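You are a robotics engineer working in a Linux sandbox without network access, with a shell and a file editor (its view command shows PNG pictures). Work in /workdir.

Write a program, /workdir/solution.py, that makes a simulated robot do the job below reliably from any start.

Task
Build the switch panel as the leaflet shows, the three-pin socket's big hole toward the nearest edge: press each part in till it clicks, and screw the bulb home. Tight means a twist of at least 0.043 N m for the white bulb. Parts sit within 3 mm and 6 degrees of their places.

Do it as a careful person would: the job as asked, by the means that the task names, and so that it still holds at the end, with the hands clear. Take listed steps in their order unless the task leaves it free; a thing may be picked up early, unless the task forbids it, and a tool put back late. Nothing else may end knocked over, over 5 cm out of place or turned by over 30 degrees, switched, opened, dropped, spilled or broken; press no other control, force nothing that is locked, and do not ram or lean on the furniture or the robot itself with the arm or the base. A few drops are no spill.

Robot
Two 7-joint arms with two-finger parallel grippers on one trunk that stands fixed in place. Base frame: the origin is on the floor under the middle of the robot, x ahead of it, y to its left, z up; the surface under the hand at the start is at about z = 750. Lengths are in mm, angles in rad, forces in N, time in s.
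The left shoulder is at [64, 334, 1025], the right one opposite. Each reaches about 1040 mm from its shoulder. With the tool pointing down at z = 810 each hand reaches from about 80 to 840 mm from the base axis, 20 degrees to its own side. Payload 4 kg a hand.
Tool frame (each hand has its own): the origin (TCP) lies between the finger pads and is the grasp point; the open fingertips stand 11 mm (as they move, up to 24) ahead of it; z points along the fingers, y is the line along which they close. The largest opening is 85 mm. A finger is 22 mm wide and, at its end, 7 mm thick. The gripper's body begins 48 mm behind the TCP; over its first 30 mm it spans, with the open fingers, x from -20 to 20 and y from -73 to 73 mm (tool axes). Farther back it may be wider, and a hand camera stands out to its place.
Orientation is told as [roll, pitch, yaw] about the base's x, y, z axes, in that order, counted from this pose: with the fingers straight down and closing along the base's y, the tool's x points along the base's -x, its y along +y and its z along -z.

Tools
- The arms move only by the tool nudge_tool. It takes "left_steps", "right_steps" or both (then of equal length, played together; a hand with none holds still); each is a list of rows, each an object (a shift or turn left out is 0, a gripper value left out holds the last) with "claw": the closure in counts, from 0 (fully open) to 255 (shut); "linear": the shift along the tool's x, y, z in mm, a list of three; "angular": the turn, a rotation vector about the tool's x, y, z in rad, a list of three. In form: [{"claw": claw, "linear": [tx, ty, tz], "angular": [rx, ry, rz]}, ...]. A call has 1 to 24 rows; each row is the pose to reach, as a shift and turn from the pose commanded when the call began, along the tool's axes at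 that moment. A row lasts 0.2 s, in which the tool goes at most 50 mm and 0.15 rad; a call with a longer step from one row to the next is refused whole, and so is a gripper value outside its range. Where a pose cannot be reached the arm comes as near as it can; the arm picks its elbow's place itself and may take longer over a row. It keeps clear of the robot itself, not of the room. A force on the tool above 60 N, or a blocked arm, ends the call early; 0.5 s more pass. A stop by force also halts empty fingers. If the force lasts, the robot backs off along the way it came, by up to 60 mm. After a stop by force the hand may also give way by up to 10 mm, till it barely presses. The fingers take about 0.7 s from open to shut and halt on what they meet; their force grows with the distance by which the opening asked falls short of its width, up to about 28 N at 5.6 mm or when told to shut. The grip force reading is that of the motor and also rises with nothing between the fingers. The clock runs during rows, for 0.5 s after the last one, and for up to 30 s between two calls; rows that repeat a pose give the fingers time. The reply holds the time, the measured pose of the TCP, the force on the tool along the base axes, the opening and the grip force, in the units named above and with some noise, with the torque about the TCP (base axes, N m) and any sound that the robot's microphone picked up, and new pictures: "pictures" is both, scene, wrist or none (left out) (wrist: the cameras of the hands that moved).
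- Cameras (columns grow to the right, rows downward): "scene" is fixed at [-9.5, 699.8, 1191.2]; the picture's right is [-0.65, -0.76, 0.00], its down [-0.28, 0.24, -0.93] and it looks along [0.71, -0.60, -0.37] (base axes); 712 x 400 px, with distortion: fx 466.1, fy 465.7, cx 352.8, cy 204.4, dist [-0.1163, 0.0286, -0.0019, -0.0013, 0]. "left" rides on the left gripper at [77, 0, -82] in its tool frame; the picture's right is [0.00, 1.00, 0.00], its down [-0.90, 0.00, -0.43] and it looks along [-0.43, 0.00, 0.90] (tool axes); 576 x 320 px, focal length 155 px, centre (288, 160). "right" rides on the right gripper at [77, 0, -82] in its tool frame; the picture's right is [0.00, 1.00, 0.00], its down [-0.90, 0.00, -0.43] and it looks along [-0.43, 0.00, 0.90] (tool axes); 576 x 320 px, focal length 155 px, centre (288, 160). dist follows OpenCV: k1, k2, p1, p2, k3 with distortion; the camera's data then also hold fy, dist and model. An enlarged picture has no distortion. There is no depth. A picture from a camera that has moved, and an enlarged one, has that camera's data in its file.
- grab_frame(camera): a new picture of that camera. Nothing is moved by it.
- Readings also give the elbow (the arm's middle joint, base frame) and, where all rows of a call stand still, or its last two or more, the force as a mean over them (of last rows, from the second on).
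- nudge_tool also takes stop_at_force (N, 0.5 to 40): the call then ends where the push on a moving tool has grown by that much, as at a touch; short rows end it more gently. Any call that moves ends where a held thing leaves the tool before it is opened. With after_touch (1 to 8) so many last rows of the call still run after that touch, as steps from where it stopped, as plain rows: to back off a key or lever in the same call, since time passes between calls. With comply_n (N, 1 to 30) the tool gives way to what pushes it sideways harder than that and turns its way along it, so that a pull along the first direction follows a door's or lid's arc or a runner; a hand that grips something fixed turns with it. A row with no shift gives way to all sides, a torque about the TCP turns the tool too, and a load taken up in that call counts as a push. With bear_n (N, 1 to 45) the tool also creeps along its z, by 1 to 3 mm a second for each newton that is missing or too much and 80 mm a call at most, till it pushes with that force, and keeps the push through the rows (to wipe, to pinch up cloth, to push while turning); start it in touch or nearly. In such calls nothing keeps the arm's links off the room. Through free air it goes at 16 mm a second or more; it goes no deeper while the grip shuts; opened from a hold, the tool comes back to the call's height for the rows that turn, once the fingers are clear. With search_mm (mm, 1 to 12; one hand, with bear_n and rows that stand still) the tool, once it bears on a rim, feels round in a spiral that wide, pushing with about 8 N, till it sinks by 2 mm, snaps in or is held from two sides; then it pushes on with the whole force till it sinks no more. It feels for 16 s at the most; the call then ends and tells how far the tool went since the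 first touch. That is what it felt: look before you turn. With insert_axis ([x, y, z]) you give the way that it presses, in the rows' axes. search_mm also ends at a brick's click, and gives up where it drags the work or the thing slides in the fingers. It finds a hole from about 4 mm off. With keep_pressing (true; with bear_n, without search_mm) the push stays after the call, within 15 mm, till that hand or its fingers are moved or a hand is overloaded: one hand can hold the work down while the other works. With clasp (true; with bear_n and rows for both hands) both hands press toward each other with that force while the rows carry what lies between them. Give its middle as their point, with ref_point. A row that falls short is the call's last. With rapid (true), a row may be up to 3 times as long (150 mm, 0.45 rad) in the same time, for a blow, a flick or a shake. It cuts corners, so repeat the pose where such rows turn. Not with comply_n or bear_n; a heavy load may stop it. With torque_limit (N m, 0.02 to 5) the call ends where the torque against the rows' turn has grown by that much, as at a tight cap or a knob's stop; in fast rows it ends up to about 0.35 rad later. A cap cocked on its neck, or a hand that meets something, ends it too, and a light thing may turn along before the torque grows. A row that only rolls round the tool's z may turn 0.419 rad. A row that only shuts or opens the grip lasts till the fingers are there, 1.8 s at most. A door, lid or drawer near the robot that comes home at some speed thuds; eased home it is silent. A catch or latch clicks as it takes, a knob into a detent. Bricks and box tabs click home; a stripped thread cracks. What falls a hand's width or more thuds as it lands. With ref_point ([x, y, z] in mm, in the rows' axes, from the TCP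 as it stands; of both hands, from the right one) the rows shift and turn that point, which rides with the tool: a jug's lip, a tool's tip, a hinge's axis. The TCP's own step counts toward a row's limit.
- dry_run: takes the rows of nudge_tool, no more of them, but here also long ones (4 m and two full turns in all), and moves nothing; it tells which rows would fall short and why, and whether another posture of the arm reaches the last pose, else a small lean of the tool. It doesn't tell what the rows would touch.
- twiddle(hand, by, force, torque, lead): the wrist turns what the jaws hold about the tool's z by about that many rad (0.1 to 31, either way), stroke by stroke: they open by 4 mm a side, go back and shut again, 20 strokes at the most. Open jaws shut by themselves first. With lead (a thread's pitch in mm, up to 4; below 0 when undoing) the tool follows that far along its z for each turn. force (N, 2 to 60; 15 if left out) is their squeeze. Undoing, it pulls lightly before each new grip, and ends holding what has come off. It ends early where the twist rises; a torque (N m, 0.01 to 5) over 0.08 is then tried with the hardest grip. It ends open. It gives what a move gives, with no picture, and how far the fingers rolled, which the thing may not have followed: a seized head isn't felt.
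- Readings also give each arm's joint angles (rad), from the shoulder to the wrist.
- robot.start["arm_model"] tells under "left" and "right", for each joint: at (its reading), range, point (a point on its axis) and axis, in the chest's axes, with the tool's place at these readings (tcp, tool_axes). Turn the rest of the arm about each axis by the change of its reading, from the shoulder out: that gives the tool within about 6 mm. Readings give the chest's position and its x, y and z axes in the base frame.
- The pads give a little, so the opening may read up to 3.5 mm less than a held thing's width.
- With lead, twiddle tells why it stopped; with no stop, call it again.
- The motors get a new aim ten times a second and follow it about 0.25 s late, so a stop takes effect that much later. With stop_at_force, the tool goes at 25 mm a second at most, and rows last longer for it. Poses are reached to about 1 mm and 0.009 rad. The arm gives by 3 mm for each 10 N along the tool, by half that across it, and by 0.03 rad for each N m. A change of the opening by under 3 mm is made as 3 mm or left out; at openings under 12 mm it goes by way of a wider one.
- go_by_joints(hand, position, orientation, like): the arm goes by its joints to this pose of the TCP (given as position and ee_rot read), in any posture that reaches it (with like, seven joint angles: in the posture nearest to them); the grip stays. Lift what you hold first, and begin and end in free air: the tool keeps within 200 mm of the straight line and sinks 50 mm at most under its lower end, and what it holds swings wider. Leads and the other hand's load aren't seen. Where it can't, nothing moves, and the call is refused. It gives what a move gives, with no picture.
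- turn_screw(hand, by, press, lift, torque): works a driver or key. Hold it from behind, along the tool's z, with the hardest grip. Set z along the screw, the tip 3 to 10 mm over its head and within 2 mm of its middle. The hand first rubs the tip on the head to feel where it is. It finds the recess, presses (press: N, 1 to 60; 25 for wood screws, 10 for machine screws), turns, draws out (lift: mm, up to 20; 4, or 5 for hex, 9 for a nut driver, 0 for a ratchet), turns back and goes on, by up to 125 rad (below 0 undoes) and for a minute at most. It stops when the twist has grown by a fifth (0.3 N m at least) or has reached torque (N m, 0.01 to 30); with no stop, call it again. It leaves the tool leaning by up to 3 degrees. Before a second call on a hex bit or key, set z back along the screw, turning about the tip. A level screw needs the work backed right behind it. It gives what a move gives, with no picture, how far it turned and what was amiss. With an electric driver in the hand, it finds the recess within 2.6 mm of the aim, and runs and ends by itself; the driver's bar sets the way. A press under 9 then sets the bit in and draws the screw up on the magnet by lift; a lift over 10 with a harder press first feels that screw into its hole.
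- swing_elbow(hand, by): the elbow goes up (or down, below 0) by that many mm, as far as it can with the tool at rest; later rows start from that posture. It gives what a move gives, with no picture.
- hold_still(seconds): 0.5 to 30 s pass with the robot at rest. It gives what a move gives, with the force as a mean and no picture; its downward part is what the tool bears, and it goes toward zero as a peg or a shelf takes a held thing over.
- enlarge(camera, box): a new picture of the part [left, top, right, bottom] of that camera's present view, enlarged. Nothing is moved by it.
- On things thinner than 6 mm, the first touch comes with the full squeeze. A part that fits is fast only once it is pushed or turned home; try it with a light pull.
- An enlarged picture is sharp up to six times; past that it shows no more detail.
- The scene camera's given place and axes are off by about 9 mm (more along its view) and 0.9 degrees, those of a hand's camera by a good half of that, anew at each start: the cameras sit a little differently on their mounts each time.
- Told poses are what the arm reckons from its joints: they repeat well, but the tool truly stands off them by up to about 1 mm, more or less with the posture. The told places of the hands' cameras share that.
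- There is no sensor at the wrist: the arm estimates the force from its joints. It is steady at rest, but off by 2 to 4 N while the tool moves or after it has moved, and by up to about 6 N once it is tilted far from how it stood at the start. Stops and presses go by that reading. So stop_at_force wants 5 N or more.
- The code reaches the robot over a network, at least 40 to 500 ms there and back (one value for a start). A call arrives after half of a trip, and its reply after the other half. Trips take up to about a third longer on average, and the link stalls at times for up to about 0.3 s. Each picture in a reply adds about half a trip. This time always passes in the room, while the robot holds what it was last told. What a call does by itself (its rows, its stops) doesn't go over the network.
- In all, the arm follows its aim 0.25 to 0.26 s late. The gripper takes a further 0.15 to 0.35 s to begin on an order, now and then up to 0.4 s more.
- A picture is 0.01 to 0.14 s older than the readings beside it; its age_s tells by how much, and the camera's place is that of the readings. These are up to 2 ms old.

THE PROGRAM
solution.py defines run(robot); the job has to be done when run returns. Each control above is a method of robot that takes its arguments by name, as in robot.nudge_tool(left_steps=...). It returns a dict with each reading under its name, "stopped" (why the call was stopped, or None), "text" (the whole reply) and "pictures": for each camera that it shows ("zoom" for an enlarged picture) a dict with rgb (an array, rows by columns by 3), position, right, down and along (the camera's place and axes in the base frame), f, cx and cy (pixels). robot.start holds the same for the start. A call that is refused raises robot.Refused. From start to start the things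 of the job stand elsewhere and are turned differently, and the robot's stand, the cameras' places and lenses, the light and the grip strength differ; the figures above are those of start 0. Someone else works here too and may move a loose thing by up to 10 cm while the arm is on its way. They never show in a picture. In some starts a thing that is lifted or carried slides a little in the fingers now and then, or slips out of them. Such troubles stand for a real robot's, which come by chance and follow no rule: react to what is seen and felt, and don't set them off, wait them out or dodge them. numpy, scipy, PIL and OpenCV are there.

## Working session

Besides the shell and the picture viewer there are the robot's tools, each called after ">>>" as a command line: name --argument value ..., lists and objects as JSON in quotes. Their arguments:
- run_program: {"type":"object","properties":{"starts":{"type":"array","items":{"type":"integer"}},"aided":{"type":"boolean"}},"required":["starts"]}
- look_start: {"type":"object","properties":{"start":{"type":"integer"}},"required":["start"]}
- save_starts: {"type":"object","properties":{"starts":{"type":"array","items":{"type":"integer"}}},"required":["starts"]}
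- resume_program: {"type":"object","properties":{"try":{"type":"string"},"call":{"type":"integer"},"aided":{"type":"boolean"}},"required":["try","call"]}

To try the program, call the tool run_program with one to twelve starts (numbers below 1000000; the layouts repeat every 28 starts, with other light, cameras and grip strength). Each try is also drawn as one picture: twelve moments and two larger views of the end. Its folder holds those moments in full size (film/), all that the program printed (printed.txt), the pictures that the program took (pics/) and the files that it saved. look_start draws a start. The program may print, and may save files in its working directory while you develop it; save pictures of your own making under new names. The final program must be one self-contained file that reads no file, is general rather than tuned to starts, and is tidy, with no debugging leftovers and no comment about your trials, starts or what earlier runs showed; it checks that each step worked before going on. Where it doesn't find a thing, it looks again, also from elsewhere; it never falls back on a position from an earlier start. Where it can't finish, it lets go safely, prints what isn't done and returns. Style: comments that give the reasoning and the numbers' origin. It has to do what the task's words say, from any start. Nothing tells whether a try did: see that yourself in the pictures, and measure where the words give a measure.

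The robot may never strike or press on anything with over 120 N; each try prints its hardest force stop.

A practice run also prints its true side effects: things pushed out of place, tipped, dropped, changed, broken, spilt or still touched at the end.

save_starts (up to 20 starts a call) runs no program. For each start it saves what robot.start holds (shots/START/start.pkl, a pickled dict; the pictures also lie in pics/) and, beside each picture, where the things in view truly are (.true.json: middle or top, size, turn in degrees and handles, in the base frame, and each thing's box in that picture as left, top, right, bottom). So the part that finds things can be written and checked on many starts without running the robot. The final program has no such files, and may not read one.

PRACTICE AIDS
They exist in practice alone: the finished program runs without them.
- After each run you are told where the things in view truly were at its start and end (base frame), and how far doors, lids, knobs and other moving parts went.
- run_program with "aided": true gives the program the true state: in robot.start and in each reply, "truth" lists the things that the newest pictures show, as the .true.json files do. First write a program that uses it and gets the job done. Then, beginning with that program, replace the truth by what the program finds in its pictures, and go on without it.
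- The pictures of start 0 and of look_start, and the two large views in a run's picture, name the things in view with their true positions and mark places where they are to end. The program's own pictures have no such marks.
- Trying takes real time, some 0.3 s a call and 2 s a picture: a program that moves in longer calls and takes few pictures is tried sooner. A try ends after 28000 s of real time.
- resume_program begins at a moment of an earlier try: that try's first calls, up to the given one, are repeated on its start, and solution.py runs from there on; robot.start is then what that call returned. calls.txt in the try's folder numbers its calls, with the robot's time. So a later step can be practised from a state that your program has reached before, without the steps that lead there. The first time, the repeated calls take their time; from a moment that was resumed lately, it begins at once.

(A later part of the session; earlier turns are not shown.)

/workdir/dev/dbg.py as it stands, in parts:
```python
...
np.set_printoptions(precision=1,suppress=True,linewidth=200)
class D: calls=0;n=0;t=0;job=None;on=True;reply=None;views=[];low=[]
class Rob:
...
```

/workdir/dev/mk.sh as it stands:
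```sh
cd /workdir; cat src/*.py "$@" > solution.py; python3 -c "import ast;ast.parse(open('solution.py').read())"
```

```bash
cd /workdir && cat src/30_vision.py src/35_find.py
```

```text
# ----------------------------------------------------------------------------------------------
# Pictures: colours, and fitting a shape's outline to them
# ----------------------------------------------------------------------------------------------

def tones(rgb):
    """Log red/green, log blue/green and log green: shade and exposure change only the last.
    The 8 keeps the grain of black pixels from looking like colour."""
    v = np.log(np.asarray(rgb, np.float32) + 8)
    return np.stack([v[..., 0] - v[..., 1], v[..., 2] - v[..., 1], v[..., 1]], -1)


def colour_odds(rgb):
    """For balanced colours, the probability of each of COLOURS (last axis)."""
    t = tones(rgb)
    flat = t.reshape(-1, 3)
    out = np.zeros((len(flat), len(COLOURS)), np.float32)
    for name, mean, spread in PALETTE:
        d = (flat - np.float32(mean)) / np.float32(spread)
        # Student's t rather than a Gaussian, for glints and for mixed pixels along edges.
        out[:, COLOURS.index(name)] += (1 + np.einsum("ij,ij->i", d, d) / 7) ** -5 / np.prod(spread)
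    out += 1e-9
    return (out / out.sum(1, keepdims=True)).reshape(*t.shape[:-1], -1)


def exposure(rgb):
    """The factor that gives the wood and the olive in a picture their usual brightness: the cameras set
    their exposure anew for each picture."""
    off = tones(rgb[::5, ::5].reshape(-1, 1, 3)) - tones([WOOD, OLIVE])
    alike = np.hypot(off[..., 0] / 0.07, off[..., 1] / 0.13) < 1
    return np.exp(-np.median(off[..., 2][alike])) if alike.sum() > 200 else 1.0


def camera_pose(picture):
    axes = np.array([picture[k] for k in ("right", "down", "along")], float).T
    return pose(picture["position"], Rotation.from_matrix(axes).as_matrix())


def at_pixels(image, uv):
    at = np.clip(uv, 0, np.array(image.shape[1::-1]) - 1).astype(int)
    return image[at[..., 1], at[..., 0]]


class View:
    """A picture of a hand's camera. told is the camera's pose by the arm's reckoning, mount the correction
    of it, and lens its told pose in the tool's frame. gains take out the camera's colour cast; if they are
    not known yet, the middle of the table gives them. Pixel (0, 0) has its middle at 0.5, 0.5."""

    def __init__(self, picture, gains, lens, mount, opening):
        self.told = camera_pose(picture)
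        self.tool = self.told @ inverse(lens)
        self.f, self.centre = picture["f"], np.array([picture["cx"], picture["cy"]])
        self.size = np.array(picture["rgb"].shape[1::-1])
        self.fingers = [(gripper_solids(round(opening)), self.tool)]
        self._odds = None
        self.remount(mount)
        if gains is None:
            table = ground_grid((600, 0), 90, 5.0, TABLE)[:, 45:-45]
            wood = at_pixels(picture["rgb"], self.project(table[self.shows(table)])) + 1.0
            gains = WOOD / np.median(wood / wood[:, 1:2], axis=0) / WOOD[1]
        self.gains = gains
        self.rgb = picture["rgb"] * np.float32(gains * exposure(picture["rgb"] * gains))

    def remount(self, mount):
        self.camera = self.told @ mount
        self.eye, self._hidden = self.camera[:3, 3], None

    def project(self, points):
        c = (points - self.eye) @ self.camera[:3, :3]
        return self.centre + self.f * c[..., :2] / np.maximum(c[..., 2:], 1e-3)

    def rays(self, uv):
        return unit(np.concatenate([(uv - self.centre) / self.f, np.ones_like(uv[..., :1])], -1)) @ self.camera[:3, :3].T

    def on_level(self, uv, z):
        rays = self.rays(np.asarray(uv, float))
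        return self.eye + rays * (z - self.eye[2]) / np.minimum(rays[..., 2:], -1e-3)

    def inside(self, uv, margin=1.0):
        return np.all((uv > margin) & (uv < self.size - margin), axis=-1)

    def pixel(self, point):
        """The size in mm of a pixel at this point."""
        return max((point - self.eye) @ self.camera[:3, 2], 1.0) / self.f

    def odds(self):
        if self._odds is None:
            self._odds = colour_odds(cv2.GaussianBlur(self.rgb, (0, 0), 0.7)).astype(np.float16)
        return self._odds

    def expected(self, things):
        """The numbers of the colours that some things would show in this picture, and -1 elsewhere."""
        canvas = np.full(self.size[::-1], -1, np.int16)
        for solids, T in things:
            paint(canvas, solids, T, self.eye, lambda points: self.project(points) - 0.5,
                  lambda solid: COLOURS.index(solid.colour))
        return canvas

    def hidden(self):
        """Where the hand is in the way."""
        if self._hidden is None:
            self._hidden = self.expected(self.fingers) >= 0
        return self._hidden

    def shows(self, points):
        uv = self.project(points)
        return self.inside(uv) & ~at_pixels(self.hidden(), uv)

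    def odds_at(self, points):
        """The colours' odds at some points, and whether the picture shows these."""
        return at_pixels(self.odds(), self.project(points)).astype(np.float32), self.shows(points)

    def colours(self, uv):
        """Colours at a two-dimensional array of pixel positions."""
        at = (uv - 0.5).astype(np.float32)
        return cv2.remap(self.rgb, at[..., 0], at[..., 1], cv2.INTER_LINEAR, borderMode=cv2.BORDER_REPLICATE)


def outline_samples(view, solids, T, others, count=260):
    """Points along the visible outlines of a thing at pose T where two colours meet: the points, the
    outward normals in the picture, the colours inside and outside (-1: unknown), the solids' numbers."""
    eye = apply(inverse(T), view.eye)
    lines = [solid.outline(eye) for solid in solids]
    owner = np.repeat(np.arange(len(solids)), [len(line) for line in lines])
    ends = apply(T, np.concatenate(lines))
    ahead = (ends - view.eye) @ view.camera[:3, 2]
    ends, owner = ends[ahead.min(1) > 15], owner[ahead.min(1) > 15]
    flat = view.project(ends)
    length = np.linalg.norm(flat[:, 1] - flat[:, 0], axis=1)
    # Lines that run far out of the picture would use up all the samples.
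    shown = np.mean([view.inside(flat[:, 0] * s + flat[:, 1] * (1 - s)) for s in (0.1, 0.3, 0.5, 0.7, 0.9)], axis=0)
    length = np.where(shown > 0, np.minimum(length, 3000), 0)
    total = np.cumsum(length)
    if not len(total) or total[-1] < 10:
        return None
    spacing = max(2.0, length @ shown / count)
    along = np.arange(spacing / 2, total[-1], spacing)
    line = np.searchsorted(total, along)
    share = ((total[line] - along) / length[line])[:, None]
    points, owner = ends[line, 0] * share + ends[line, 1] * (1 - share), owner[line]
    uv = view.project(points)
    normal = unit(flat[line, 1] - flat[line, 0])[:, ::-1] * (1, -1)
    middles = view.project(apply(T, [solid.centre for solid in solids]))
    normal *= np.sign(np.sum(normal * (uv - middles[owner]), axis=1))[:, None]
    keep = view.inside(uv, 3)
    points, owner, uv, normal = points[keep], owner[keep], uv[keep], normal[keep]
    # What lies just inside and just outside each point tells whether it is hidden or has no contrast.
    scene = [(solids, T)] + list(others) + view.fingers
    depth, body, colour = (a.reshape(3, -1) for a in cast(
        scene, view.eye, view.rays(np.concatenate([uv - 0.7 * normal, uv + 0.7 * normal, uv + 2.5 * normal]))))
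    own = np.array([COLOURS.index(solid.colour) for solid in solids])[owner]
    distance = np.linalg.norm(points - view.eye, axis=1)
    keep = (body[0] == 0) & (colour[0] == own) & (colour[1] != own) & (colour[2] != own)
    keep &= np.all((body[1:] <= 0) | (depth[1:] > distance - 1), axis=0)
    keep &= depth[0] > distance - 12
    if keep.sum() < 4:
        return None
    return points[keep], normal[keep], own[keep], colour[1][keep], owner[keep]


def find_edges(view, uv, normal, inner, outer, reach):
    """Along each normal, within reach pixels, the step from the inner colour to the outer one:
    its offset and how sure it is (0 to 1)."""
    step = max(1.0, reach / 8)
    n, side = int(np.ceil(reach / step)), 3
    offsets = np.arange(-n - side, n + side + 1) * step
    line = uv[:, None] + normal[:, None] * offsets[:, None]
    across = (normal[:, ::-1] * (1, -1))[:, None]
    rgb = sum(view.colours(line + k * across) for k in (-1, 0, 1)) / 3
    odds = colour_odds(rgb)
    rows = np.arange(len(uv))
    like_inner = np.einsum("ijk,ik->ij", odds, ALIKE[inner])
    middle = np.arange(side, side + 2 * n + 1)
    before = np.maximum(like_inner[:, middle - 2], like_inner[:, middle - 3])
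    after = np.minimum(like_inner[:, middle + 2], like_inner[:, middle + 3])
    slope = np.linalg.norm(rgb[:, 2:] - rgb[:, :-2], axis=2)
    slope = np.pad(slope, ((0, 0), (1, 1)))
    strength = slope[:, middle] / (slope[:, middle] + 25)
    sure = strength * (0.05 + 0.95 * before) * (0.1 + 0.9 * (1 - after))
    peak = (slope[:, middle] >= slope[:, middle - 1]) & (slope[:, middle] >= slope[:, middle + 1])
    best = np.argmax(sure * peak * (1 - 0.4 * (offsets[middle] / (n * step)) ** 2), axis=1)
    a, b, c = (slope[rows, middle[best] + k] for k in (-1, 0, 1))
    fraction = np.clip(0.5 * (c - a) / np.maximum(2 * b - a - c, 1e-6), -0.5, 0.5)
    return offsets[middle[best]] + step * fraction, (sure * peak)[rows, best]


def edge_equations(view, solids, T, others, reach, count=260):
    """The linear equations that the picture sets for a twist of the thing in base axes about its
    origin: rows (px per mm and per rad), offsets (px) and weights."""
    samples = outline_samples(view, solids, T, others, count)
    if samples is None:
        return np.zeros((0, 6)), np.zeros(0), np.zeros(0)
    points, normal, inner, outer, _ = samples
    uv = view.project(points)
    offset, sure = find_edges(view, uv, normal, inner, outer, reach)
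    depth = (points - view.eye) @ view.camera[:3, 2]
    push = np.c_[normal * view.f, -np.sum(normal * (uv - view.centre), axis=1)] / depth[:, None] @ view.camera[:3, :3].T
    return np.c_[push, np.cross(points - T[:3, 3], push)], offset, sure


def robust_solve(rows, offset, sure, stiffness, pull, scale):
    """Least squares with a prior (stiffness, pulling to pull) that gives stray edges ever less weight."""
    step = np.zeros(rows.shape[1])
    for width in (4 * scale, 2 * scale, scale, scale):
        w = sure / (1 + ((offset - rows @ step) / width) ** 2) / max(width, 1.0) ** 2
        step = np.linalg.solve((rows.T * w) @ rows + stiffness, (rows.T * w) @ offset + stiffness @ pull)
    return step


def fit(views, solids, T, others=(), sigma=(20,) * 3 + (0.5,) * 3, axes=np.eye(3), reach=3.0, count=260):
    """Move a thing from pose T till its outlines lie on the pictures' edges. sigma tells how far T may
    be off (mm and rad, along axes), and reach (mm) how far to look at first. Gives the pose and the
    share of the outline that was found."""
    start = T
    frame = np.kron(np.eye(2), axes)
    # Neighbouring samples share their errors, so the prior counts as if there were a tenth as many.
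    stiffness = 10 * frame @ np.diag(np.array(sigma, float) ** -2) @ frame.T
    first = max(reach / np.mean([view.pixel(T[:3, 3]) for view in views]), 3.0)
    plan = list(np.geomspace(first, 3.0, 2 + int(1.5 * np.log2(first / 3))))
    for pixels in plan + [3.0]:
        rows, offset, sure = (np.concatenate(a) for a in zip(*(
            edge_equations(view, solids, T, others, pixels, count) for view in views)))
        if len(rows) < 12:
            return T, 0.0
        back = np.r_[start[:3, 3] - T[:3, 3], Rotation.from_matrix(start[:3, :3] @ T[:3, :3].T).as_rotvec()]
        step = robust_solve(rows, offset, sure, stiffness, back, max(0.6, pixels / 6))
        T = pose(T[:3, 3] + step[:3], turn(step[3:])[:3, :3] @ T[:3, :3])
    return T, float(np.mean((np.abs(offset - rows @ step) < 1.5) & (sure > 0.12)))



# ----------------------------------------------------------------------------------------------
# Finding the panel and the parts
# ----------------------------------------------------------------------------------------------

def ground_grid(middle, half, cell, z):
    """Points (rows along y, columns along x) of a level square."""
    steps = np.arange(-half, half + 1) * cell
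    x, y = np.meshgrid(middle[0] + steps, middle[1] + steps)
    return np.stack([x, y, np.full_like(x, z)], -1)


def paint(canvas, solids, T, eye, to_pixels, value):
    """Draw a thing's solids, which are stacked along its z, from far to near."""
    height = apply(inverse(T), eye)[2]
    for solid in sorted(solids, key=lambda s: -abs(s.centre[2] - height)):
        corners = np.clip(to_pixels(apply(T, solid.points)) * 8, -80000, 80000).astype(np.int32)
        cv2.fillConvexPoly(canvas, cv2.convexHull(corners), value(solid), shift=3)


def find_panel(views, seated=()):
    """The panel is the largest olive patch that the pictures agree on at the level of its top."""
    level = TABLE + PANEL_HEIGHT
    grid = ground_grid((600, 0), 150, 4.0, level)
    odds, seen = zip(*(view.odds_at(grid) for view in views))
    olive = sum(o[..., COLOURS.index("olive")] * s for o, s in zip(odds, seen)) / np.maximum(sum(seen), 1)
    patches, count = ndimage.label(ndimage.binary_opening(olive > 0.5))
    for number in 1 + np.argsort(-np.bincount(patches.ravel())[1:])[:3]:
        middle, size, angle = cv2.minAreaRect(grid[patches == number][:, :2].astype(np.float32))
        if abs(max(size) - 340) > 50 or abs(min(size) - 180) > 50:
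            continue
        angle = np.radians(angle + 90 * (size[1] > size[0]))
        marks = np.array([(middle[0] + x, middle[1] + y, level) for x, y in product((-100, 0, 100), repeat=2)])
        best = sorted(views, key=lambda view: view.pixel(marks[4]) - 0.5 * view.shows(marks).sum())[:4]
        fits = [fit([view], PANEL, T, [(kind.solids, T @ seat) for kind, seat in seated], (20, 20, 8, .02, .02, .1), reach=16)
                for view in best for T in (pose(marks[4]) @ turn(Z * a) for a in (angle, angle + np.pi))]
        T, quality = max(fits, key=lambda f: f[1])
        if quality > 0.4:
            return pose((*T[:2, 3], level)) @ turn(Z * np.arctan2(T[1, 0], T[0, 0]))
    raise Trouble("the panel isn't to be seen")


def calibrate(views, T, others=()):
    """The hand cameras sit some 5 mm and 0.5 degrees off their told poses. From each camera's views of the
    panel, which lies flat on the table, find these errors (the mounts) together with the panel's pose."""
    start, mounts = T, [np.eye(4) for _ in views]
    stiffness = 10 * np.diag(np.array([50, 50, 0.01, 1e-4, 1e-4, 1] + ([4] * 3 + [0.01] * 3) * len(views)) ** -2.0)
    for reach in (18, 10, 5, 3, 3):
        equations = []
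        for hand, view in ((hand, view) for hand, own in enumerate(views) for view in own):
            pixels = max(3.0, reach / view.pixel(T[:3, 3]))
            rows, offset, sure = edge_equations(view, PANEL, T, others, pixels, 400)
            moment = rows[:, 3:] + np.cross(T[:3, 3] - view.eye, rows[:, :3])
            full = np.c_[rows, np.zeros((len(rows), 6 * len(views)))]
            full[:, 6 * hand + 6:6 * hand + 12] = -np.c_[rows[:, :3] @ view.camera[:3, :3], moment @ view.camera[:3, :3]]
            equations.append((full, offset, sure))
        pull = np.concatenate([start[:3, 3] - T[:3, 3], np.zeros(3), *(-untwist(mount) for mount in mounts)])
        step = robust_solve(*(np.concatenate(a) for a in zip(*equations)), stiffness, pull, max(0.8, reach / 5))
        T = pose(T[:3, 3] + step[:3], turn(step[3:6])[:3, :3] @ T[:3, :3])
        for hand, own in enumerate(views):
            mounts[hand] = mounts[hand] @ twist(step[6 * hand + 6:6 * hand + 12])
            for view in own:
                view.remount(mounts[hand])
    return T, mounts


def blobs(view, colour, expected, on_table):
    """The places of part-sized patches of about this colour that the known things don't account for."""
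    alike = ALIKE[COLOURS.index(colour)] > 0.5
    explained = cv2.dilate(np.append(alike, False)[expected].astype(np.uint8), np.ones((9, 9)))
    mask = (view.odds()[..., alike].sum(-1) > 0.5) & (explained == 0) & ~view.hidden() & on_table
    mask = cv2.morphologyEx(mask.astype(np.uint8), cv2.MORPH_OPEN, np.ones((3, 3)))
    _, patches, stats, middles = cv2.connectedComponentsWithStats(mask)
    for number in range(1, len(stats)):
        place = view.on_level(middles[number] + 0.5, TABLE + 14)
        area = stats[number, cv2.CC_STAT_AREA] * view.pixel(place) ** 2
        if 130 < area < 7000:
            yield place
        if 2200 < area < 7000:   # it may be two parts in touch
            uv = np.argwhere(patches == number)[:, ::-1] + 0.5
            along = (uv - uv.mean(0)) @ np.linalg.svd(uv - uv.mean(0), full_matrices=False)[2][0]
            yield from (view.on_level(uv[side * along > 0].mean(0), TABLE + 14) for side in (1, -1))


def match(view, kind, poses, slack, cell):
    """Slide a part from each pose along the table, by up to slack mm, to where its colours are like the
    picture's. The score is the share of it that is alike, less what spills over its outline."""
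    half, free, rim = int(46 / cell), int(slack / cell), 2 * round(4.5 / cell) + 1
    size = 2 * half + 1
    middle = apply(poses[0], kind.middle)
    odds, seen = view.odds_at(ground_grid(middle, half + free, cell, middle[2]))
    colours = list(dict.fromkeys(COLOURS.index(solid.colour) for solid in kind.solids))
    alike = np.where(seen[..., None], odds @ ALIKE[colours].T, np.float32(0.3))
    windows = np.lib.stride_tricks.sliding_window_view(alike, (size, size), (0, 1)).reshape((2 * free + 1) ** 2, -1)

    def to_pixels(points):
        flat = view.eye + (points - view.eye) * ((middle[2] - view.eye[2]) / (points[:, 2:] - view.eye[2]))
        return (flat - middle)[:, :2] / cell + half

    canvas = np.zeros((len(poses), size, size), np.uint8)
    for sheet, T in zip(canvas, poses):
        paint(sheet, kind.solids, T, view.eye, to_pixels, lambda s: 1 + colours.index(COLOURS.index(s.colour)))
    templates = (canvas[:, None] == 1 + np.arange(len(colours))[:, None, None]).astype(np.float32)
    templates[:, 0] -= (np.array([cv2.dilate(sheet, np.ones((rim, rim))) for sheet in canvas]) > 0) & (canvas == 0)
    scores = templates.reshape(len(poses), -1) @ windows.T / np.count_nonzero(canvas, axis=(1, 2))[:, None]
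    down, across = np.divmod(scores.argmax(1), 2 * free + 1)
    return [(score, shifted(T, ((x - free) * cell, (y - free) * cell, 0)))
            for score, T, x, y in zip(scores.max(1), poses, across, down)]


def best_views(views, place):
    """The sharpest and steepest views of a place, each from another standpoint: three if they are good."""
    around = place + 32 * np.array([X, -X, Y, -Y, 0 * X])
    costs = [view.pixel(place) / max(unit(view.eye - place)[2], 0.1) ** 2 + 0.6 * np.sum(~view.shows(around)) for view in views]
    chosen = []
    for cost, view in sorted(zip(costs, views), key=lambda pair: pair[0]):
        good = cost < min(costs) * (4 if len(chosen) < 2 else 2)
        if good and view.shows(around).sum() > 3 and all(np.linalg.norm(view.eye - other.eye) > 60 for other in chosen):
            chosen.append(view)
    return chosen[:3]


def likeness(views, kind, T):
    return np.mean([match(view, kind, [T], 2, 1.4)[0][0] for view in views])


def rate(views, kind, T, known, sigma):
    """Fit a part to some views from a guess: a (score, kind, pose) triple."""
    if not views:
        return 0.0, kind, T
    T, quality = fit(views, kind.solids, T, known, sigma, reach=5, count=120)
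    usual = any(angle_between(T[2, :3], rest[2, :3]) < 0.4 for rest in kind.steady)
    return quality * max(likeness(views, kind, T), 0) * (1 if usual else 0.85), kind, T


def explain(views, kinds, place, known):
    """The ways in which one of some kinds of part may lie at a place: (score, kind, pose) triples."""
    views = best_views(views, place)
    if not views:
        return []
    guesses = []
    for kind in kinds:
        for rest in kind.rests:
            turns = 24 // kind.turns if abs(rest[2, 2]) > 0.999 else 24
            poses = [pose((*place[:2], TABLE)) @ turn(Z * k * np.pi / 12) @ rest for k in range(turns)]
            found = sorted(match(views[0], kind, poses, 18, 2.2), key=lambda f: -f[0])
            # The runner-up is worth a fit only if it is turned quite another way.
            others = [f for f in found if gap(f[1], found[0][1])[1] > 0.6]
            guesses += [(score, kind, T) for score, T in found[:1] + others[:1]]
    guesses.sort(key=lambda g: -g[0])
    guesses = [(score, kind, T) for score, kind, T in guesses[:14] if score > max(0.3, 0.7 * guesses[0][0])]
    guesses = sorted(((score + match(views[-1], kind, [T], 6, 2.2)[0][0], score, kind, T) for score, kind, T in guesses),
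                     key=lambda g: -g[0])
    out = []
    for _, score, kind, T in guesses[:6]:
        # It may lie on something. Then it is nearer along the first view's ray, as the other views tell.
        rise = 0
        if len(views) > 1 and likeness(views, kind, T) < 0.8 * score:
            ray = views[0].eye - apply(T, kind.middle)
            rise = max(range(0, 70, 7), key=lambda h: likeness(views, kind, shifted(T, ray * h / ray[2])) + 0.06 * (h == 0))
            T = shifted(T, ray * rise / ray[2])
        out.append(rate(views, kind, T, known, (6, 6, 6, .15, .15, .3) if rise else (6, 6, 1, .02, .02, .3)))
    return out


def find_parts(views, wanted, known, allowed, earlier=()):
    """The best (kind, pose, score) triples, at most one for each entry of wanted, among the things that
    are not known and lie on allowed cells of the ground. Where parts lay earlier is tried first."""
    families = {}
    for kind in dict.fromkeys(wanted):
        families.setdefault(tuple(ALIKE[COLOURS.index(kind.colour)] > 0.5), []).append(kind)
    guesses = [rate(best_views(views, apply(part.pose, part.kind.middle)), part.kind, part.pose, known,
                    (3, 3, 1, .02, .02, .1)) for part in earlier]
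    masks = [(view.expected(known), at_pixels(allowed, cells(view.on_level(np.indices(view.size).T + 0.5, TABLE))))
             for view in views]
    for kinds in families.values():
        places = [(view.pixel(place) / unit(view.eye - place)[2] ** 2, place) for view, mask in zip(views, masks)
                  for place in blobs(view, kinds[0].colour, *mask)]
        tried = [(apply(T, kind.middle), 30) for score, kind, T in guesses if score > 0.55]
        for _, place in sorted(places, key=lambda pair: pair[0]):
            if all(np.linalg.norm(place - other) > radius for other, radius in tried):
                found = explain(views, kinds, place, known)
                tried += [(place, 20)] + [(apply(T, kind.middle), 30) for score, kind, T in found if score > 0.5]
                guesses += found
    found, wanted = [], list(wanted)
    for score, kind, T in sorted(guesses, key=lambda g: -g[0]):
        middle = apply(T, kind.middle)
        if score > 0.25 and kind in wanted and all(np.linalg.norm(middle - apply(U, k.middle)) > 26 for k, U, _ in found):
            wanted.remove(kind)
            found.append((kind, T, score))
    return found
```

```bash
cd /workdir && cat src/40_kin.py src/45_room.py src/50_arm.py src/60_plan.py
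```

```text
# ----------------------------------------------------------------------------------------------
# What an arm can reach
# ----------------------------------------------------------------------------------------------

DOWN = np.diag([-1.0, 1.0, -1.0])   # the tool's axes at roll, pitch and yaw 0


class Kinematics:
    """With all joints at 0 the arm points straight up and its axes are z, y, z, y, z, y, z in turn.
    They miss each other by 12 mm at most, so a ball shoulder and a ball wrist, with the elbow straight
    up between them, are model enough for choosing poses; the robot itself finds the exact postures."""

    def __init__(self, model, chest):
        points, axes = np.array(model["point"]) + chest, unit(np.array(model["axis"]))
        tool = pose(np.array(model["tcp"]) + chest, np.array(model["tool_axes"]).T)
        for j, reading in enumerate(model["at"]):
            back = pose(points[j]) @ turn(-axes[j] * reading) @ pose(-points[j])
            points[j + 1:], axes[j + 1:], tool = apply(back, points[j + 1:]), axes[j + 1:] @ back[:3, :3].T, back @ tool
        self.tool_axes, self.signs = tool[:3, :3], np.sign(axes.sum(1))[4:]
        self.limits = np.array(model["range"])[4:, 1]
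        self.shoulder = np.r_[points[0, :2], points[1, 2]]
        self.upper, self.fore = points[3, 2] - points[1, 2], points[5, 2] - points[3, 2]
        self.hand = tool[2, 3] - points[5, 2]

    def wrist(self, tools):
        """For tool poses: the wrist's place, its distance from the shoulder, its three joint angles, and
        by how much the upper arm leans toward it."""
        place = tools[:, :3, 3] - self.hand * tools[:, :3, 2]
        span, out = np.linalg.norm(place - self.shoulder, axis=1), unit(place - self.shoulder)
        cosine = np.clip((self.fore ** 2 + span ** 2 - self.upper ** 2) / (2 * self.fore * span), -1, 1)[:, None]
        hinge = unit(np.cross(Z, out))
        fore = cosine * out - np.sqrt(1 - cosine ** 2) * np.cross(out, hinge)
        R = np.stack([np.cross(hinge, fore), hinge, fore], 1) @ tools[:, :3, :3] @ self.tool_axes.T
        angles = np.c_[np.arctan2(R[:, 1, 2], R[:, 0, 2]), np.arccos(np.clip(R[:, 2, 2], -1, 1)),
                       np.arctan2(R[:, 2, 1], -R[:, 2, 0])]
        lean = np.arccos(out[:, 2]) - np.arcsin(np.sqrt(1 - cosine[:, 0] ** 2) * self.fore / self.upper)
        return place, span, angles * self.signs, lean

    def strain(self, tools):
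        """0 for tool poses that are reached with ease, up to 1 near a limit, inf beyond."""
        place, span, angles, lean = self.wrist(tools)
        swing, bend, roll = np.abs(angles).T
        # Each term is a margin in units of a comfortable one. Stretched out, or with the wrist straight or
        # the upper arm upright, small moves of the tool take large ones of the joints. The last two keep
        # the wrist off the trunk and off the other arm where that is parked.
        least = np.min([(self.upper + self.fore - 9 - span) / 50, (span - 275) / 60, (lean - 0.08) / 0.2,
                        (self.limits[1] - 0.1 - bend) / 0.3, (bend - 0.2) / 0.35,
                        (2.2 - swing) / 0.8, (self.limits[2] - 0.2 - roll) / 0.4,
                        (place[:, 0] - 190) / 100, (place[:, 1] * np.sign(self.shoulder[1]) + 200) / 120], axis=0)
        return np.where(least > 0, (1 - np.minimum(least, 1)) ** 2, np.inf)

    def elbow_top(self, tool):
        """How high the elbow can be."""
        return self.shoulder[2] + self.upper * np.cos(self.wrist(tool[None])[3][0])

    def path(self, start, goal, roll):
        """Poses along a straight line. The tool tips over by the shortest way, but rolls about its own
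        axis whichever way round keeps the last joint, now at the angle roll, farthest from its limit."""
        share = np.linspace(0, 1, 200)[:, None]
        tipping = unit(np.cross(start[:3, 2], goal[:3, 2])) * angle_between(start[:3, 2], goal[:3, 2])
        rest = untwist(inverse(turn(tipping) @ start) @ goal)[5]
        paths = np.tile(np.eye(4), (3, len(share), 1, 1))
        for path, rolling in zip(paths, (rest, rest - 2 * np.pi, rest + 2 * np.pi)):
            path[:, :3, 3] = start[:3, 3] * (1 - share) + goal[:3, 3] * share
            path[:, :3, :3] = (Rotation.from_rotvec(share * tipping).as_matrix() @ start[:3, :3]
                               @ Rotation.from_rotvec(share * Z * rolling).as_matrix())
        rolls = np.unwrap([self.wrist(path)[2][:, 2] for path in paths])
        return paths[np.argmin(np.abs(roll + rolls[:, -1] - rolls[:, 0]))]


# ----------------------------------------------------------------------------------------------
# What stands in the way
# ----------------------------------------------------------------------------------------------

CELL = 2.0
GROUND = ground_grid((650, 0), 450, CELL, TABLE)[:, 175:-175]   # x from 100 to 1200, y within 900


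def cells(points):
    """The columns and rows of GROUND under some points."""
    return (points[..., :2] - GROUND[0, 0, :2].astype(points.dtype)) / CELL


def patch(mm):
    return np.ones((round(mm / CELL) | 1,) * 2, np.uint8)


def grown(mask, mm):
    return cv2.dilate(mask.astype(np.uint8), patch(2 * mm)) > 0


def opened(mask, mm):
    """What is left of a mask where it is at least so wide."""
    return cv2.morphologyEx(mask.astype(np.uint8), cv2.MORPH_OPEN, patch(mm)) > 0


def closed(mask, mm):
    return cv2.morphologyEx(mask.astype(np.uint8), cv2.MORPH_CLOSE, patch(mm)) > 0


def wood_behind(views, points):
    """Whether some picture shows wood where a point is: then nothing of another colour is there."""
    return np.any([view.shows(points) & (at_pixels(view.odds()[..., 0], view.project(points)) > 0.6) for view in views], axis=0)


def find_table(views):
    """The cells of the ground where some picture shows wood, and those of the table's whole top."""
    wood = opened(wood_behind(views, GROUND), 10)
    patches = ndimage.label(opened(wood, 30))[0]
    largest = np.argwhere(patches == 1 + np.argmax(np.bincount(patches.ravel(), minlength=2)[1:]))[:, ::-1]
    top = cv2.fillConvexPoly(np.zeros(wood.shape, np.uint8), cv2.convexHull(largest.astype(np.int32)), 1)
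    return wood, top > 0


def find_leaflets(wood, top, panel):
    """The heights of what is large and has the table in front of it: the leaflets, which lean back by
    35 degrees (taken as 30), and the wall."""
    covered = Heights([(PANEL, panel)]).wide > 0
    large = opened(~wood & ~covered & (np.cumsum(top, axis=1) > 300 / CELL), 90)
    large = grown(large, 15) & ~wood
    return np.minimum(np.cumsum(large, axis=1) * CELL * np.tan(np.pi / 3), 400) + 8 * large


def find_clutter(views, things, top, leaflets):
    """The heights of all that is not known: where the steepest pictures show something other than plain
    wood. That takes in the rack, which has the table's colour but sharp edges. It is 20 mm high, and
    nothing small on the table is over 50."""
    odd, weights = np.zeros((2, *top.shape))
    for view in views:
        uv = view.project(GROUND)
        unknown = cv2.dilate((view.expected(things) >= 0).astype(np.uint8), np.ones((7, 7))) == 0
        weight = (view.shows(GROUND) & at_pixels(unknown, uv)) * unit(view.eye - GROUND)[..., 2] ** 10 * view.f ** 2
        shade = tones(cv2.GaussianBlur(view.rgb, (0, 0), 1))[..., 2]
        odd += weight * at_pixels((view.odds()[..., 0] < 0.4) | (np.hypot(*np.gradient(shade)) > 0.05), uv)
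        weights += weight
    # Known things cast shadows, and a leaflet hides the table on either side of it.
    plain = grown(Heights(things).top > 0, 11) | grown(~top, 11) | ndimage.maximum_filter1d(leaflets > 0, 81, axis=0)
    small = opened(closed((odd > 0.5 * weights) & ~plain, 20), 10) & ~plain
    level = np.zeros(top.shape)
    level[small] = np.where(wood_behind(views, GROUND[small] + 22 * Z), 22, 50)
    return (TABLE + np.maximum(leaflets, level)).astype(np.float32)


class Heights:
    """How high the clutter and some known things stand over each cell of the ground. As nothing overhangs
    in such a map, a hand that is clear at a pose is also clear on its way straight up from there."""

    def __init__(self, things, clutter=0.0):
        top = np.zeros(GROUND.shape[:2], np.float32) + np.float32(clutter)
        for solids, T in things:
            for points in (apply(T, solid.points) for solid in solids if not solid.mark):
                outline = cv2.convexHull(np.round(cells(points)).astype(np.int32))
                x, y, width, length = cv2.boundingRect(np.maximum(outline, 0))
                part = top[y:y + length, x:x + width]
                if part.size:
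                    sheet = cv2.fillConvexPoly(np.zeros_like(part), outline - np.int32((x, y)), float(points[:, 2].max()))
                    np.maximum(part, sheet, out=part)
        self.top = top
        # The hand's front gets 2 mm of room on all sides. Its back gets 12, as it is tested at coarser points.
        self.near, self.wide = cv2.dilate(top, patch(6)), cv2.dilate(top, patch(26))

    def over(self, heights, tools, points):
        placed = points @ np.swapaxes(tools[:, :3, :3], 1, 2).astype(np.float32) + tools[:, None, :3, 3].astype(np.float32)
        return (placed[..., 2] - at_pixels(heights, cells(placed) + 0.5)).min(1)

    def clearance(self, tools, opening):
        """For tool poses: by how much the hand could sink before it touches. Its back keeps 4 mm off."""
        front, back = gripper_points(round(opening))
        return np.minimum(self.over(self.near, tools, front), self.over(self.wide, tools, back) - 4)


# ----------------------------------------------------------------------------------------------
# Moving an arm
# ----------------------------------------------------------------------------------------------

SHUT = 255
# Each hand looks the table over from four standpoints on its side: x, y, the lean that the reach asks for,
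# and the x of the middles of two close pictures. The first is where it parks, with the joints at PARKED.
STATIONS = [(420, 520, 0.0, (370, 560)), (685, 400, 0.42, (720, 880)),
            (685, 60, 0.42, (720, 880)), (420, 60, 0.0, (370, 560))]
STATION_LEVEL = TABLE + 320
PARKED = [-0.5, 0.25, 0, 1.5, 0, 1.35, 0.5]


class Trouble(Exception):
    """A step has not worked: things may no longer be where they were thought to be."""


def leaning(place, lean, yaw=np.pi):
    """A tool pose whose fingers point off straight down by a level vector (rad). With yaw pi the camera
    is on the far side and the last joint in the middle of its range."""
    return pose(place) @ turn((lean[1], -lean[0], 0)) @ turn(Z * yaw) @ pose(axes=DOWN)


class Arm:
    def __init__(self, robot, name):
        start = robot.start
        self.robot, self.name = robot, name
        self.kinematics = Kinematics(start["arm_model"][name], start["chest position"])
        self.side = np.sign(self.kinematics.shoulder[1])
        self.clicks = 0
        self.read(start)
        picture = start["pictures"][name]
        self.lens = inverse(self.pose) @ camera_pose(picture)
        self.f, self.size = picture["f"], np.array(picture["rgb"].shape[1::-1])
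        self.mount, self.gains = np.eye(4), None
        self.stations = [leaning((x, y * self.side, STATION_LEVEL), (lean, 0)) for x, y, lean, _ in STATIONS]
        self.load, self.source = None, None   # the points of the part in hand, and the pose it was taken at
        self.tried = []                       # poses that have been tried for the present part

    def listen(self, reply):
        self.clicks += len(re.findall(r"heard.*(?:snap|click)", reply["text"]))

    def read(self, reply):
        place, angles, self.joints, self.elbow, self.opening = (
            reply[f"{self.name}_{key}"] for key in ("position", "ee_rot", "joint angles", "elbow", "grip_width"))
        self.pose = pose(place, Rotation.from_euler("xyz", angles).as_matrix() @ DOWN)
        self.listen(reply)
        return reply["stopped"]

    def rows(self, poses, closure=None, **options):
        """One call through some poses. Gives why it was stopped, if it was. The rows are counted from where
        the tool stands rather than from where it was sent, so that each call makes up for the last one's error."""
        grip = {} if closure is None else {"claw": closure}
        steps = [dict(linear=six[:3].tolist(), angular=six[3:].tolist(), **grip)
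                 for six in (untwist(inverse(self.pose) @ T) for T in poses)]
        return self.read(self.robot.nudge_tool(**{self.name + "_steps": steps}, **options))

    def line(self, goal, step, **options):
        """A short straight move in rows of about step mm; the last is repeated to let the arm settle."""
        six = untwist(inverse(self.pose) @ goal)
        count = int(min(max(np.linalg.norm(six[:3]) / step, np.linalg.norm(six[3:]) / 0.12), 22)) + 1
        return self.rows([self.pose @ twist(six * min(k / count, 1)) for k in range(1, count + 2)], **options)

    def settle(self, goal):
        """Go to a nearby pose, and once more if the first move ends over 0.5 mm off to the side."""
        self.line(goal, 3)
        if np.hypot(*(self.pose - goal)[:2, 3]) > 0.5:
            self.line(goal, 3)

    def rise(self, by, **options):
        return self.line(shifted(self.pose, by * Z), 15, **options)

    def grip(self, closure):
        self.read(self.robot.nudge_tool(**{self.name + "_steps": [{"claw": closure}]}))

    def let_go(self, slack):
        self.load = None
        self.grip(claw(self.opening + slack))
        self.rise(HOVER)

    def travel(self, goal, heights, closure=None):
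        """Go to a pose over all that is in the way. The way is no higher than need be, so that a part that
        slips out doesn't fall far."""
        sag = self.kinematics.elbow_top(self.pose) - self.elbow[2]
        if sag > 45:   # the elbow drifts round; the reach was planned with it up
            self.read(self.robot.swing_elbow(hand=self.name, by=float(sag)))
        for _ in range(3):
            path = self.kinematics.path(self.pose, goal, self.joints[6])
            room = np.minimum(heights.clearance(path, self.opening), heights.clearance(path, 85))
            if self.load is not None:
                room = np.minimum(room, heights.over(heights.wide, path, self.load))
            lift = ndimage.uniform_filter1d(ndimage.maximum_filter1d(np.maximum(25 - room, 0), 41), 21)
            rise, fall = np.linspace(0, lift[0], 60), np.linspace(lift[-1], 0, 60)
            path = np.concatenate([path[[0] * 60], path, path[[-1] * 60]])
            path[:, 2, 3] += np.r_[rise, lift, fall]
            self.follow(path, closure)
            distance, angle = gap(self.pose, goal)
            if distance < 8 and angle < 0.06:
                return
        raise Trouble(f"the {self.name} arm fell short of a pose")

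    def follow(self, path, closure):
        # The rows share the way evenly, each under the 50 mm and 0.15 rad that a row may have.
        turns = Rotation.from_matrix(np.swapaxes(path[:-1, :3, :3], 1, 2) @ path[1:, :3, :3]).magnitude()
        done = np.r_[0, np.cumsum(np.maximum(np.linalg.norm(np.diff(path[:, :3, 3], axis=0), axis=1) / 40, turns / 0.115))]
        marks = np.searchsorted(done, np.linspace(0, done[-1], int(done[-1]) + 2)[1:])
        poses = list(path[marks]) + [path[-1]]
        for first in range(0, len(poses), 24):
            distance, angle = gap(self.pose, poses[first])
            if distance > 49.5 or angle > 0.149:
                return   # it has fallen behind
            stopped = self.rows(poses[first:first + 24], closure)
            if stopped:
                raise Trouble(f"the {self.name} arm was stopped on its way: {stopped}")

    def parked(self):
        return gap(self.pose, self.stations[0])[0] < 10

    def park(self, heights):
        """Go out of the other arm's way. Joints that have wound up are unwound there, far from everything."""
        if not self.parked():
            with suppress(Trouble):
                self.travel(self.stations[0], heights, 0)
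            near = gap(self.pose, self.stations[0])[0] < 150
            if near and (not self.parked() or np.abs(np.subtract(self.joints, PARKED)).max() > 1.8):
                with suppress(self.robot.Refused):
                    self.read(self.robot.go_by_joints(hand=self.name, position=self.stations[0][:3, 3].tolist(),
                                                      orientation=[0, 0, np.pi], like=PARKED))
            if not self.parked():
                raise Trouble(f"the {self.name} arm can't get out of the way")

    def look(self, point, span):
        """A picture of about span mm round a point, as far as the camera sees it from here."""
        local = apply(inverse(self.pose @ self.lens @ self.mount), point)
        depth = max(local[2], 20)
        half = self.size / 2 * np.clip(span * self.f / depth / self.size[1], 1 / 6, 1)
        middle = np.clip(self.size / 2 + self.f * local[:2] / depth, half, self.size - half)
        reply = self.robot.enlarge(camera=self.name, box=[round(v) for v in (*middle - half, *middle + half)])
        self.listen(reply)
        view = View(reply["pictures"]["zoom"], self.gains, self.lens, self.mount, self.opening)
        self.gains = view.gains
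        return view


# ----------------------------------------------------------------------------------------------
# Choosing the arm, the grip and the way
# ----------------------------------------------------------------------------------------------

HOVER = 60.0   # how far over a pose the hand stops to look

# A part is taken by an arm with a grip and brought to a goal. If that is a seat, the hand has room to
# bring it to within short mm of there, and place is its entry in STEPS; else it is set down to be taken anew.
Move = namedtuple("Move", "cost part arm grip goal place short")


class Part:
    """A loose part. doubt scales how far its pose may be off; squared tells that a holder's turn is known."""

    def __init__(self, kind, T):
        self.kind, self.pose = kind, T
        self.doubt, self.squared = 1.0, False


def holding(arms, grips, poses, heights, slack):
    """For a part at each of some poses and each of its grips: the cost for each arm (inf if it can't), and
    the hand's clearance with the fingers shut on the part or slack mm wider."""
    shape = len(poses), len(grips)
    tools = (np.array(poses)[:, None] @ np.array([grip.pose for grip in grips])).reshape(-1, 4, 4)
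    widths = np.tile([grip.width for grip in grips], len(poses))
    lean = angle_between(tools[:, :3, 2], -Z)
    cost, room = np.full((len(arms), len(tools)), np.inf), np.full(len(tools), -np.inf)
    # The hand comes straight down, so the fingers must close along a nearly level line.
    level = (lean < 1.0) & (np.abs(tools[:, 2, 1]) < 0.33)
    for own, arm in zip(cost, arms):
        strain = np.maximum(*(arm.kinematics.strain(shifted(tools[level], Z * up)) for up in (0, HOVER)))
        own[level] = 2 * strain + 0.6 * lean[level] ** 2
        for T in arm.tried:   # what has been tried has not worked
            own += 0.7 * np.all(np.abs(tools - T) < (0.3, 0.3, 0.3, 25), axis=(1, 2))
    reached = np.isfinite(cost).any(0)
    for width in set(widths[reached]):
        some = reached & (widths == width)
        room[some] = np.minimum(*(heights.clearance(tools[some], min(w, 85)) for w in (width, width + slack)))
    # A camera on the low side of a leaning hand sees little of what the hand comes down on.
    cost += 0.3 * np.maximum(-tools[:, 2, 0], 0)
    return cost.reshape(-1, *shape), room.reshape(shape)


def on_table(arms, grips, poses, heights, slack):
    """The costs (arms, poses, grips) of taking a part up or setting it down."""
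    cost, room = holding(arms, grips, poses, heights, slack)
    return np.where(room > 0, cost + 0.3 * np.clip(1 - room / 3, 0, 1), np.inf)


def seats(kind, seat):
    """The poses in which a part fits its seat."""
    return [seat @ turn(Z * 2 * np.pi * k / kind.turns) for k in range(kind.turns)]


def at_seat(arms, kind, poses, heights):
    """The costs of putting a part in, and by how much the hand falls short. Once it is nearly half way
    in it stays, and the fingertips can press it home."""
    cost, room = holding(arms, kind.grips, poses, heights, 10)
    short = np.maximum(0.5 - room, 0)
    low_camera = np.maximum(-(poses[:, None, 2, :3] * [grip.pose[:3, 0] for grip in kind.grips]).sum(-1), 0)
    allowed = 0.58 * kind.depth if kind.presses else 0
    return np.where(short <= allowed, cost + 0.3 * (short > 0) + np.minimum(short, 20) / kind.depth + 1.2 * low_camera, np.inf), short


def clear_spots(heights, top):
    """Places to set a part down at: for five regions within easy reach, the one with most room round it."""
    room = cv2.distanceTransform((top & (heights.top <= TABLE)).astype(np.uint8), cv2.DIST_L2, 3) * CELL
    spots = set()
    for anchor in ((420, 250), (420, 0), (420, -250), (620, 280), (620, -280)):
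        merit = np.minimum(room, 110) - 0.25 * np.linalg.norm(GROUND[..., :2] - anchor, axis=-1)
        spots.add(np.argmax(np.where(room > 48, merit, -np.inf)))
    return GROUND.reshape(-1, 3)[list(spots)]


def plan(arms, parts, places, panel, heights_without, top, slack):
    """The cheapest first move toward bringing one of some parts, all of one kind, to one of its places.
    Where no grip suits both the part's pose and a seat, it goes by way of poses on the table."""
    kind = parts[0].kind
    stop_over = 1.8   # the cost of setting a part down and taking it anew
    grip_costs = np.array([grip.cost for grip in kind.grips])
    goals = np.array([T for _, at in places for T in seats(kind, panel @ pose(at))])
    heights = heights_without(None)
    ends, short = at_seat(arms, kind, goals, heights)
    starts = np.concatenate([on_table(arms, kind.grips, [part.pose], heights_without(part), slack) for part in parts], axis=1)
    starts += grip_costs + np.array([0.25 * arm.parked() for arm in arms])[:, None, None]
    if (starts.min(1) + ends.min(1)).min() > stop_over + 0.3:
        # A part that has been set down already may simply be turned where it is.
        heights = heights_without(parts[0]) if len(parts) == 1 else heights
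        rests = np.array([pose(spot) @ turn(Z * k * np.pi / 6) @ rest for spot in clear_spots(heights, top)
                          for rest in kind.steady for k in range(12 if rest[2, 2] < 0.999 else max(12 // kind.turns, 1))])
        between = on_table(arms, kind.grips, rests, heights, slack)
        goals, ends = np.concatenate([goals, rests]), np.concatenate([ends, between + np.inf], axis=1)
        for _ in range(3):
            onward = (between + grip_costs + ends.min(1, keepdims=True)).min((0, 2))
            ends[:, len(short):] = between + stop_over + onward[:, None]
    total = starts.min(1) + ends.min(1)
    arm, grip = np.unravel_index(total.argmin(), total.shape)
    part, goal = starts[arm, :, grip].argmin(), ends[arm, :, grip].argmin()
    seat = (places[goal // kind.turns], short[goal, grip]) if goal < len(short) else (None, 0.0)
    return Move(total.min(), parts[part], arms[arm], kind.grips[grip], goals[goal], *seat)


def plan_rough(arms, part, heights, top):
    """For a part that no grip suits where it lies: a grip that is askew about the vertical. The part may or
    may not turn into line as the fingers shut, so it is only moved to a clear spot."""
    up = part.pose[2, :3]
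    grips = [Grip(pose(grip.centre) @ turn(up * a) @ pose(-grip.centre) @ grip.pose, grip.centre,
                  round(grip.width + 22 * abs(a)), grip.cost + 4 * abs(a), True)
             for grip in part.kind.grips for a in (-0.45, -0.3, -0.15, 0.15, 0.3, 0.45)]
    goals = [pose(spot * (1, 1, 0)) @ turn(Z * k * np.pi / 4) @ shifted(part.pose, part.pose[:3, 3] * (-1, -1, 0))
             for spot in clear_spots(heights, top) for k in range(8)]
    starts = on_table(arms, grips, [part.pose], heights, 10)[:, 0] + [grip.cost for grip in grips]
    usable = np.flatnonzero(np.isfinite(starts.min(0)))
    if not len(usable):
        raise Trouble(f"no hand can get at the {part.kind.name}")
    total = starts[:, None, usable] + on_table(arms, [grips[k] for k in usable], goals, heights, 10)
    arm, goal, grip = np.unravel_index(total.argmin(), total.shape)
    return Move(total.min(), part, arms[arm], grips[usable[grip]], goals[goal], None, 0.0)


def best_hold(arms, grips, poses, heights, slack, extra=0.0):
    """The arm and the tool's pose for the easiest of some grips on a thing at any of some poses."""
    cost, room = holding(arms, grips, poses, heights, slack)
    cost += np.array([0.5 * arm.parked() for arm in arms])[:, None, None] + [grip.cost for grip in grips] + extra
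    cost = np.where(room > 0, cost, np.inf)
    if not np.isfinite(cost.min()):
        raise Trouble("no arm has room or reach")
    arm, T, grip = np.unravel_index(cost.argmin(), cost.shape)
    tool = poses[T] @ grips[grip].pose
    arms[arm].tried.append(tool)
    return arms[arm], tool, grips[grip]


def over_ball(arms, ball):
    """An arm, its pose on the bulb's ball, and one over that to look from. To turn the bulb the tool must be
    within some 5 degrees of upright, so it leans no more than the reach asks for."""
    for lean, arm in product(np.radians(range(15)), sorted(arms, key=lambda arm: arm.parked())):
        outward = unit((ball - arm.kinematics.shoulder)[:2])
        tool, hover = (leaning(ball + up * Z, (lean + more) * outward) @ pose((16 - tip(BALL)) * Z)
                       for up, more in ((0, 0), (55, 0.12)))
        if np.isfinite(arm.kinematics.strain(np.array([tool, hover]))).all():
            return arm, tool, hover
    raise Trouble("no arm reaches the bulb")
```

```bash
cd /workdir && sed -i 's/^class D: calls=0/PAD_OUT=0\nclass D: calls=0/' dev/dbg.py && sh dev/mk.sh dev/dbg.py && cat dev/res.sh dev/st.py dev/p1.py; ls runs
```

```text
# usage: res.sh statefile files...
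s=$1; shift
python3 -c "import base64;print('STATE=',repr(base64.b64encode(open('$s','rb').read()).decode()))" > /tmp/state.py
sh dev/mk.sh /tmp/state.py dev/dbg.py "$@"
exec(open('/workdir/dev/lib.py').read())
import zlib
KINDS={k.name:k for k in KIT}
class FA(Arm):
    def __init__(s,m,n,v):
        s.kinematics=Kinematics(m[n],np.array([0,0,1024.8]));s.name=n;s.side=np.sign(s.kinematics.shoulder[1]);s.lens,s.f,s.size,s.mount,s.gains=v;s.p=False;s.missed=[]
    def parked(s): return s.p
def job(path):
    st=pickle.loads(zlib.decompress(open(path,'rb').read()));j=Job.__new__(Job)
    j.arms=[FA(st['model'],n,v) for n,v in zip(('left','right'),st['arms'])]
    j.panel=st['panel'];j.top=np.unpackbits(st['top'])[:GROUND[...,0].size].reshape(GROUND.shape[:2])>0;j.clutter=(st['clutter']+TABLE).astype('f4')
    j.todo=[(KINDS[k],a) for k,a in st['todo']];j.seated=[(KINDS[k],T) for k,T in st['seated']];j.loose=[]
    for k,T,l,q in st['loose']: p=Part(KINDS[k],T);p.loose=l;p.squared=q;j.loose.append(p)
    return j
from PIL import Image
def pic(run,n,arm,opening=85):
    fs=sorted(glob.glob(f'runs/{run}/pics/*_zoom.png'));f=fs[n] if isinstance(n,int) else f'runs/{run}/pics/{n}_zoom.png'
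    c=json.load(open(f[:-3]+'json'));c['rgb']=np.array(Image.open(f).convert('RGB'));return View(c,arm.gains,arm.lens,arm.mount,opening)
exec(open('/workdir/dev/lib.py').read())
K={k.name:k for k in KIT}
class A:
    def __init__(s,m,n): s.kinematics=Kinematics(m[n],np.array([0,0,1024.8]));s.name=n
    def parked(s): return last is not s
for n in [int(a) for a in sys.argv[1:] if a[0]!='-']:
    P,M,F=pickle.load(open(f'dev/found{n}.pkl','rb'));clutter,top,allowed,model=pickle.load(open(f'dev/room{n}.pkl','rb'))
    arms=[A(model,'left'),A(model,'right')];last=None;loose=[Part(K[a],T) for a,T,s in F];seated=[];out=[];t=time.time()
    def hw(p): return Heights([(PANEL,P)]+seated+[(q.kind.solids,q.pose) for q in loose if q is not p],clutter)
    def ln(T): return '%d%s'%(np.degrees(angle_between(T[:3,2],-Z)),'v' if T[2,0]<-.05 else '')
    for step in STEPS:
        todo=list(step);hops=0
        while todo:
            kind=todo[0][0];parts=[p for p in loose if p.kind is kind]
            if not parts: out.append('NONE '+kind.name);todo.pop(0);continue
            for slack in(16,8):
                m=plan(arms,parts,[p for p in todo if p[0] is kind],P,hw,top,slack)
                if np.isfinite(m.cost): break
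            if not np.isfinite(m.cost):
                try: m=plan_rough(arms,parts[0],hw(parts[0]),top);out.append('*rough %s %.1f'%(kind.name,m.cost))
                except Trouble: pass
            if not np.isfinite(m.cost) and '-v' in sys.argv:
                c,r=holding(arms,kind.grips,[parts[0].pose],hw(parts[0]),8);r=np.where(np.isfinite(c).any(0),r,-99)[0];g=r.argmax();T=parts[0].pose@kind.grips[g].pose
                c2,sh=at_seat(arms,kind,np.array([U for _,at in todo if _ is kind for U in seats(kind,P@pose(at))]),hw(None))
                print('   ',n,kind.name,'src reach',np.isfinite(c).sum(),'ok',(r>0).sum(),'best room',r.max(),ln(T),'seat ok',np.isfinite(c2).sum(),sh.min())
                H=hw(parts[0]);im=np.clip((H.top-TABLE)*3,0,255).astype('u1');im=cv2.cvtColor(cv2.resize(im,None,fx=4,fy=4,interpolation=0),8)
                for pts,hh in zip(gripper_points(round(kind.grips[g].width+8)),(H.near,H.wide+5)):
                    q=apply(T,pts)
                    for u,z in zip(cells(q),q[:,2]-at_pixels(hh,cells(q)+.5)):
                        if z<25: cv2.circle(im,tuple((u*4+2).astype(int).tolist()),2,(0,0,255) if z<0 else (0,200,0),-1)
                for u in cells(apply(parts[0].pose,kind.points)): cv2.circle(im,tuple((u*4+2).astype(int).tolist()),1,(255,100,0),-1)
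                u=(cells(T[:3,3])*4).astype(int);cv2.imwrite('view/f_%d_%s.png'%(n,kind.name[:3]),im[u[1]-200:u[1]+200,u[0]-200:u[0]+200].transpose(1,0,2)[::-1,::-1])
            if not np.isfinite(m.cost) or hops>4: out.append('**FAIL '+kind.name+str(parts[0].pose[:2,3].round()));todo.pop(0);loose.remove(parts[0]);hops=0;continue
            last=m.arm;s=kind.name.split()[-1 if kind in(SWITCH,KNOB) else 0][:3]+m.arm.name[0].upper()+('!' if slack==8 else '')+ln(m.part.pose@m.grip.pose)+'>'+ln(m.goal@m.grip.pose)
            if m.place:
                todo.remove(m.place);loose.remove(m.part);hops=0;s+='-%.0f'%m.short if m.short else ''
                if kind.presses:
                    try: a,T,g=best_hold(arms,kind.presses,seats(kind,m.goal),hw(None),0);s+='p'+ln(T)
                    except Trouble: s+='**NOPRESS'
                seated.append((kind.solids,m.goal))
            else: m.part.pose=m.goal;s+='@';hops+=1
            out.append(s+('(%.1f)'%m.cost if m.cost>3 else ''))
    print(n,'%.0fs'%(time.time()-t),' '.join(o for o in out if '-a' in sys.argv or '*' in o or 'NONE' in o),len(out),flush=True)
003_start0
004_start0
005_start0
006_start19
007_start19
008_start19
010_start19
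011_start0
011_start19
011_start27
011_start7
012_start1
012_start10
012_start11
012_start12
012_start13
012_start2
012_start3
012_start4
012_start5
012_start6
012_start8
012_start9
013_start14
013_start15
013_start16
013_start17
013_start18
013_start20
013_start21
013_start22
013_start23
013_start24
013_start25
013_start26
014_start13
015_start13
015_start4
015_start5
015_start6
016_start13
017_start0
017_start13
018_start0
019_start0
```

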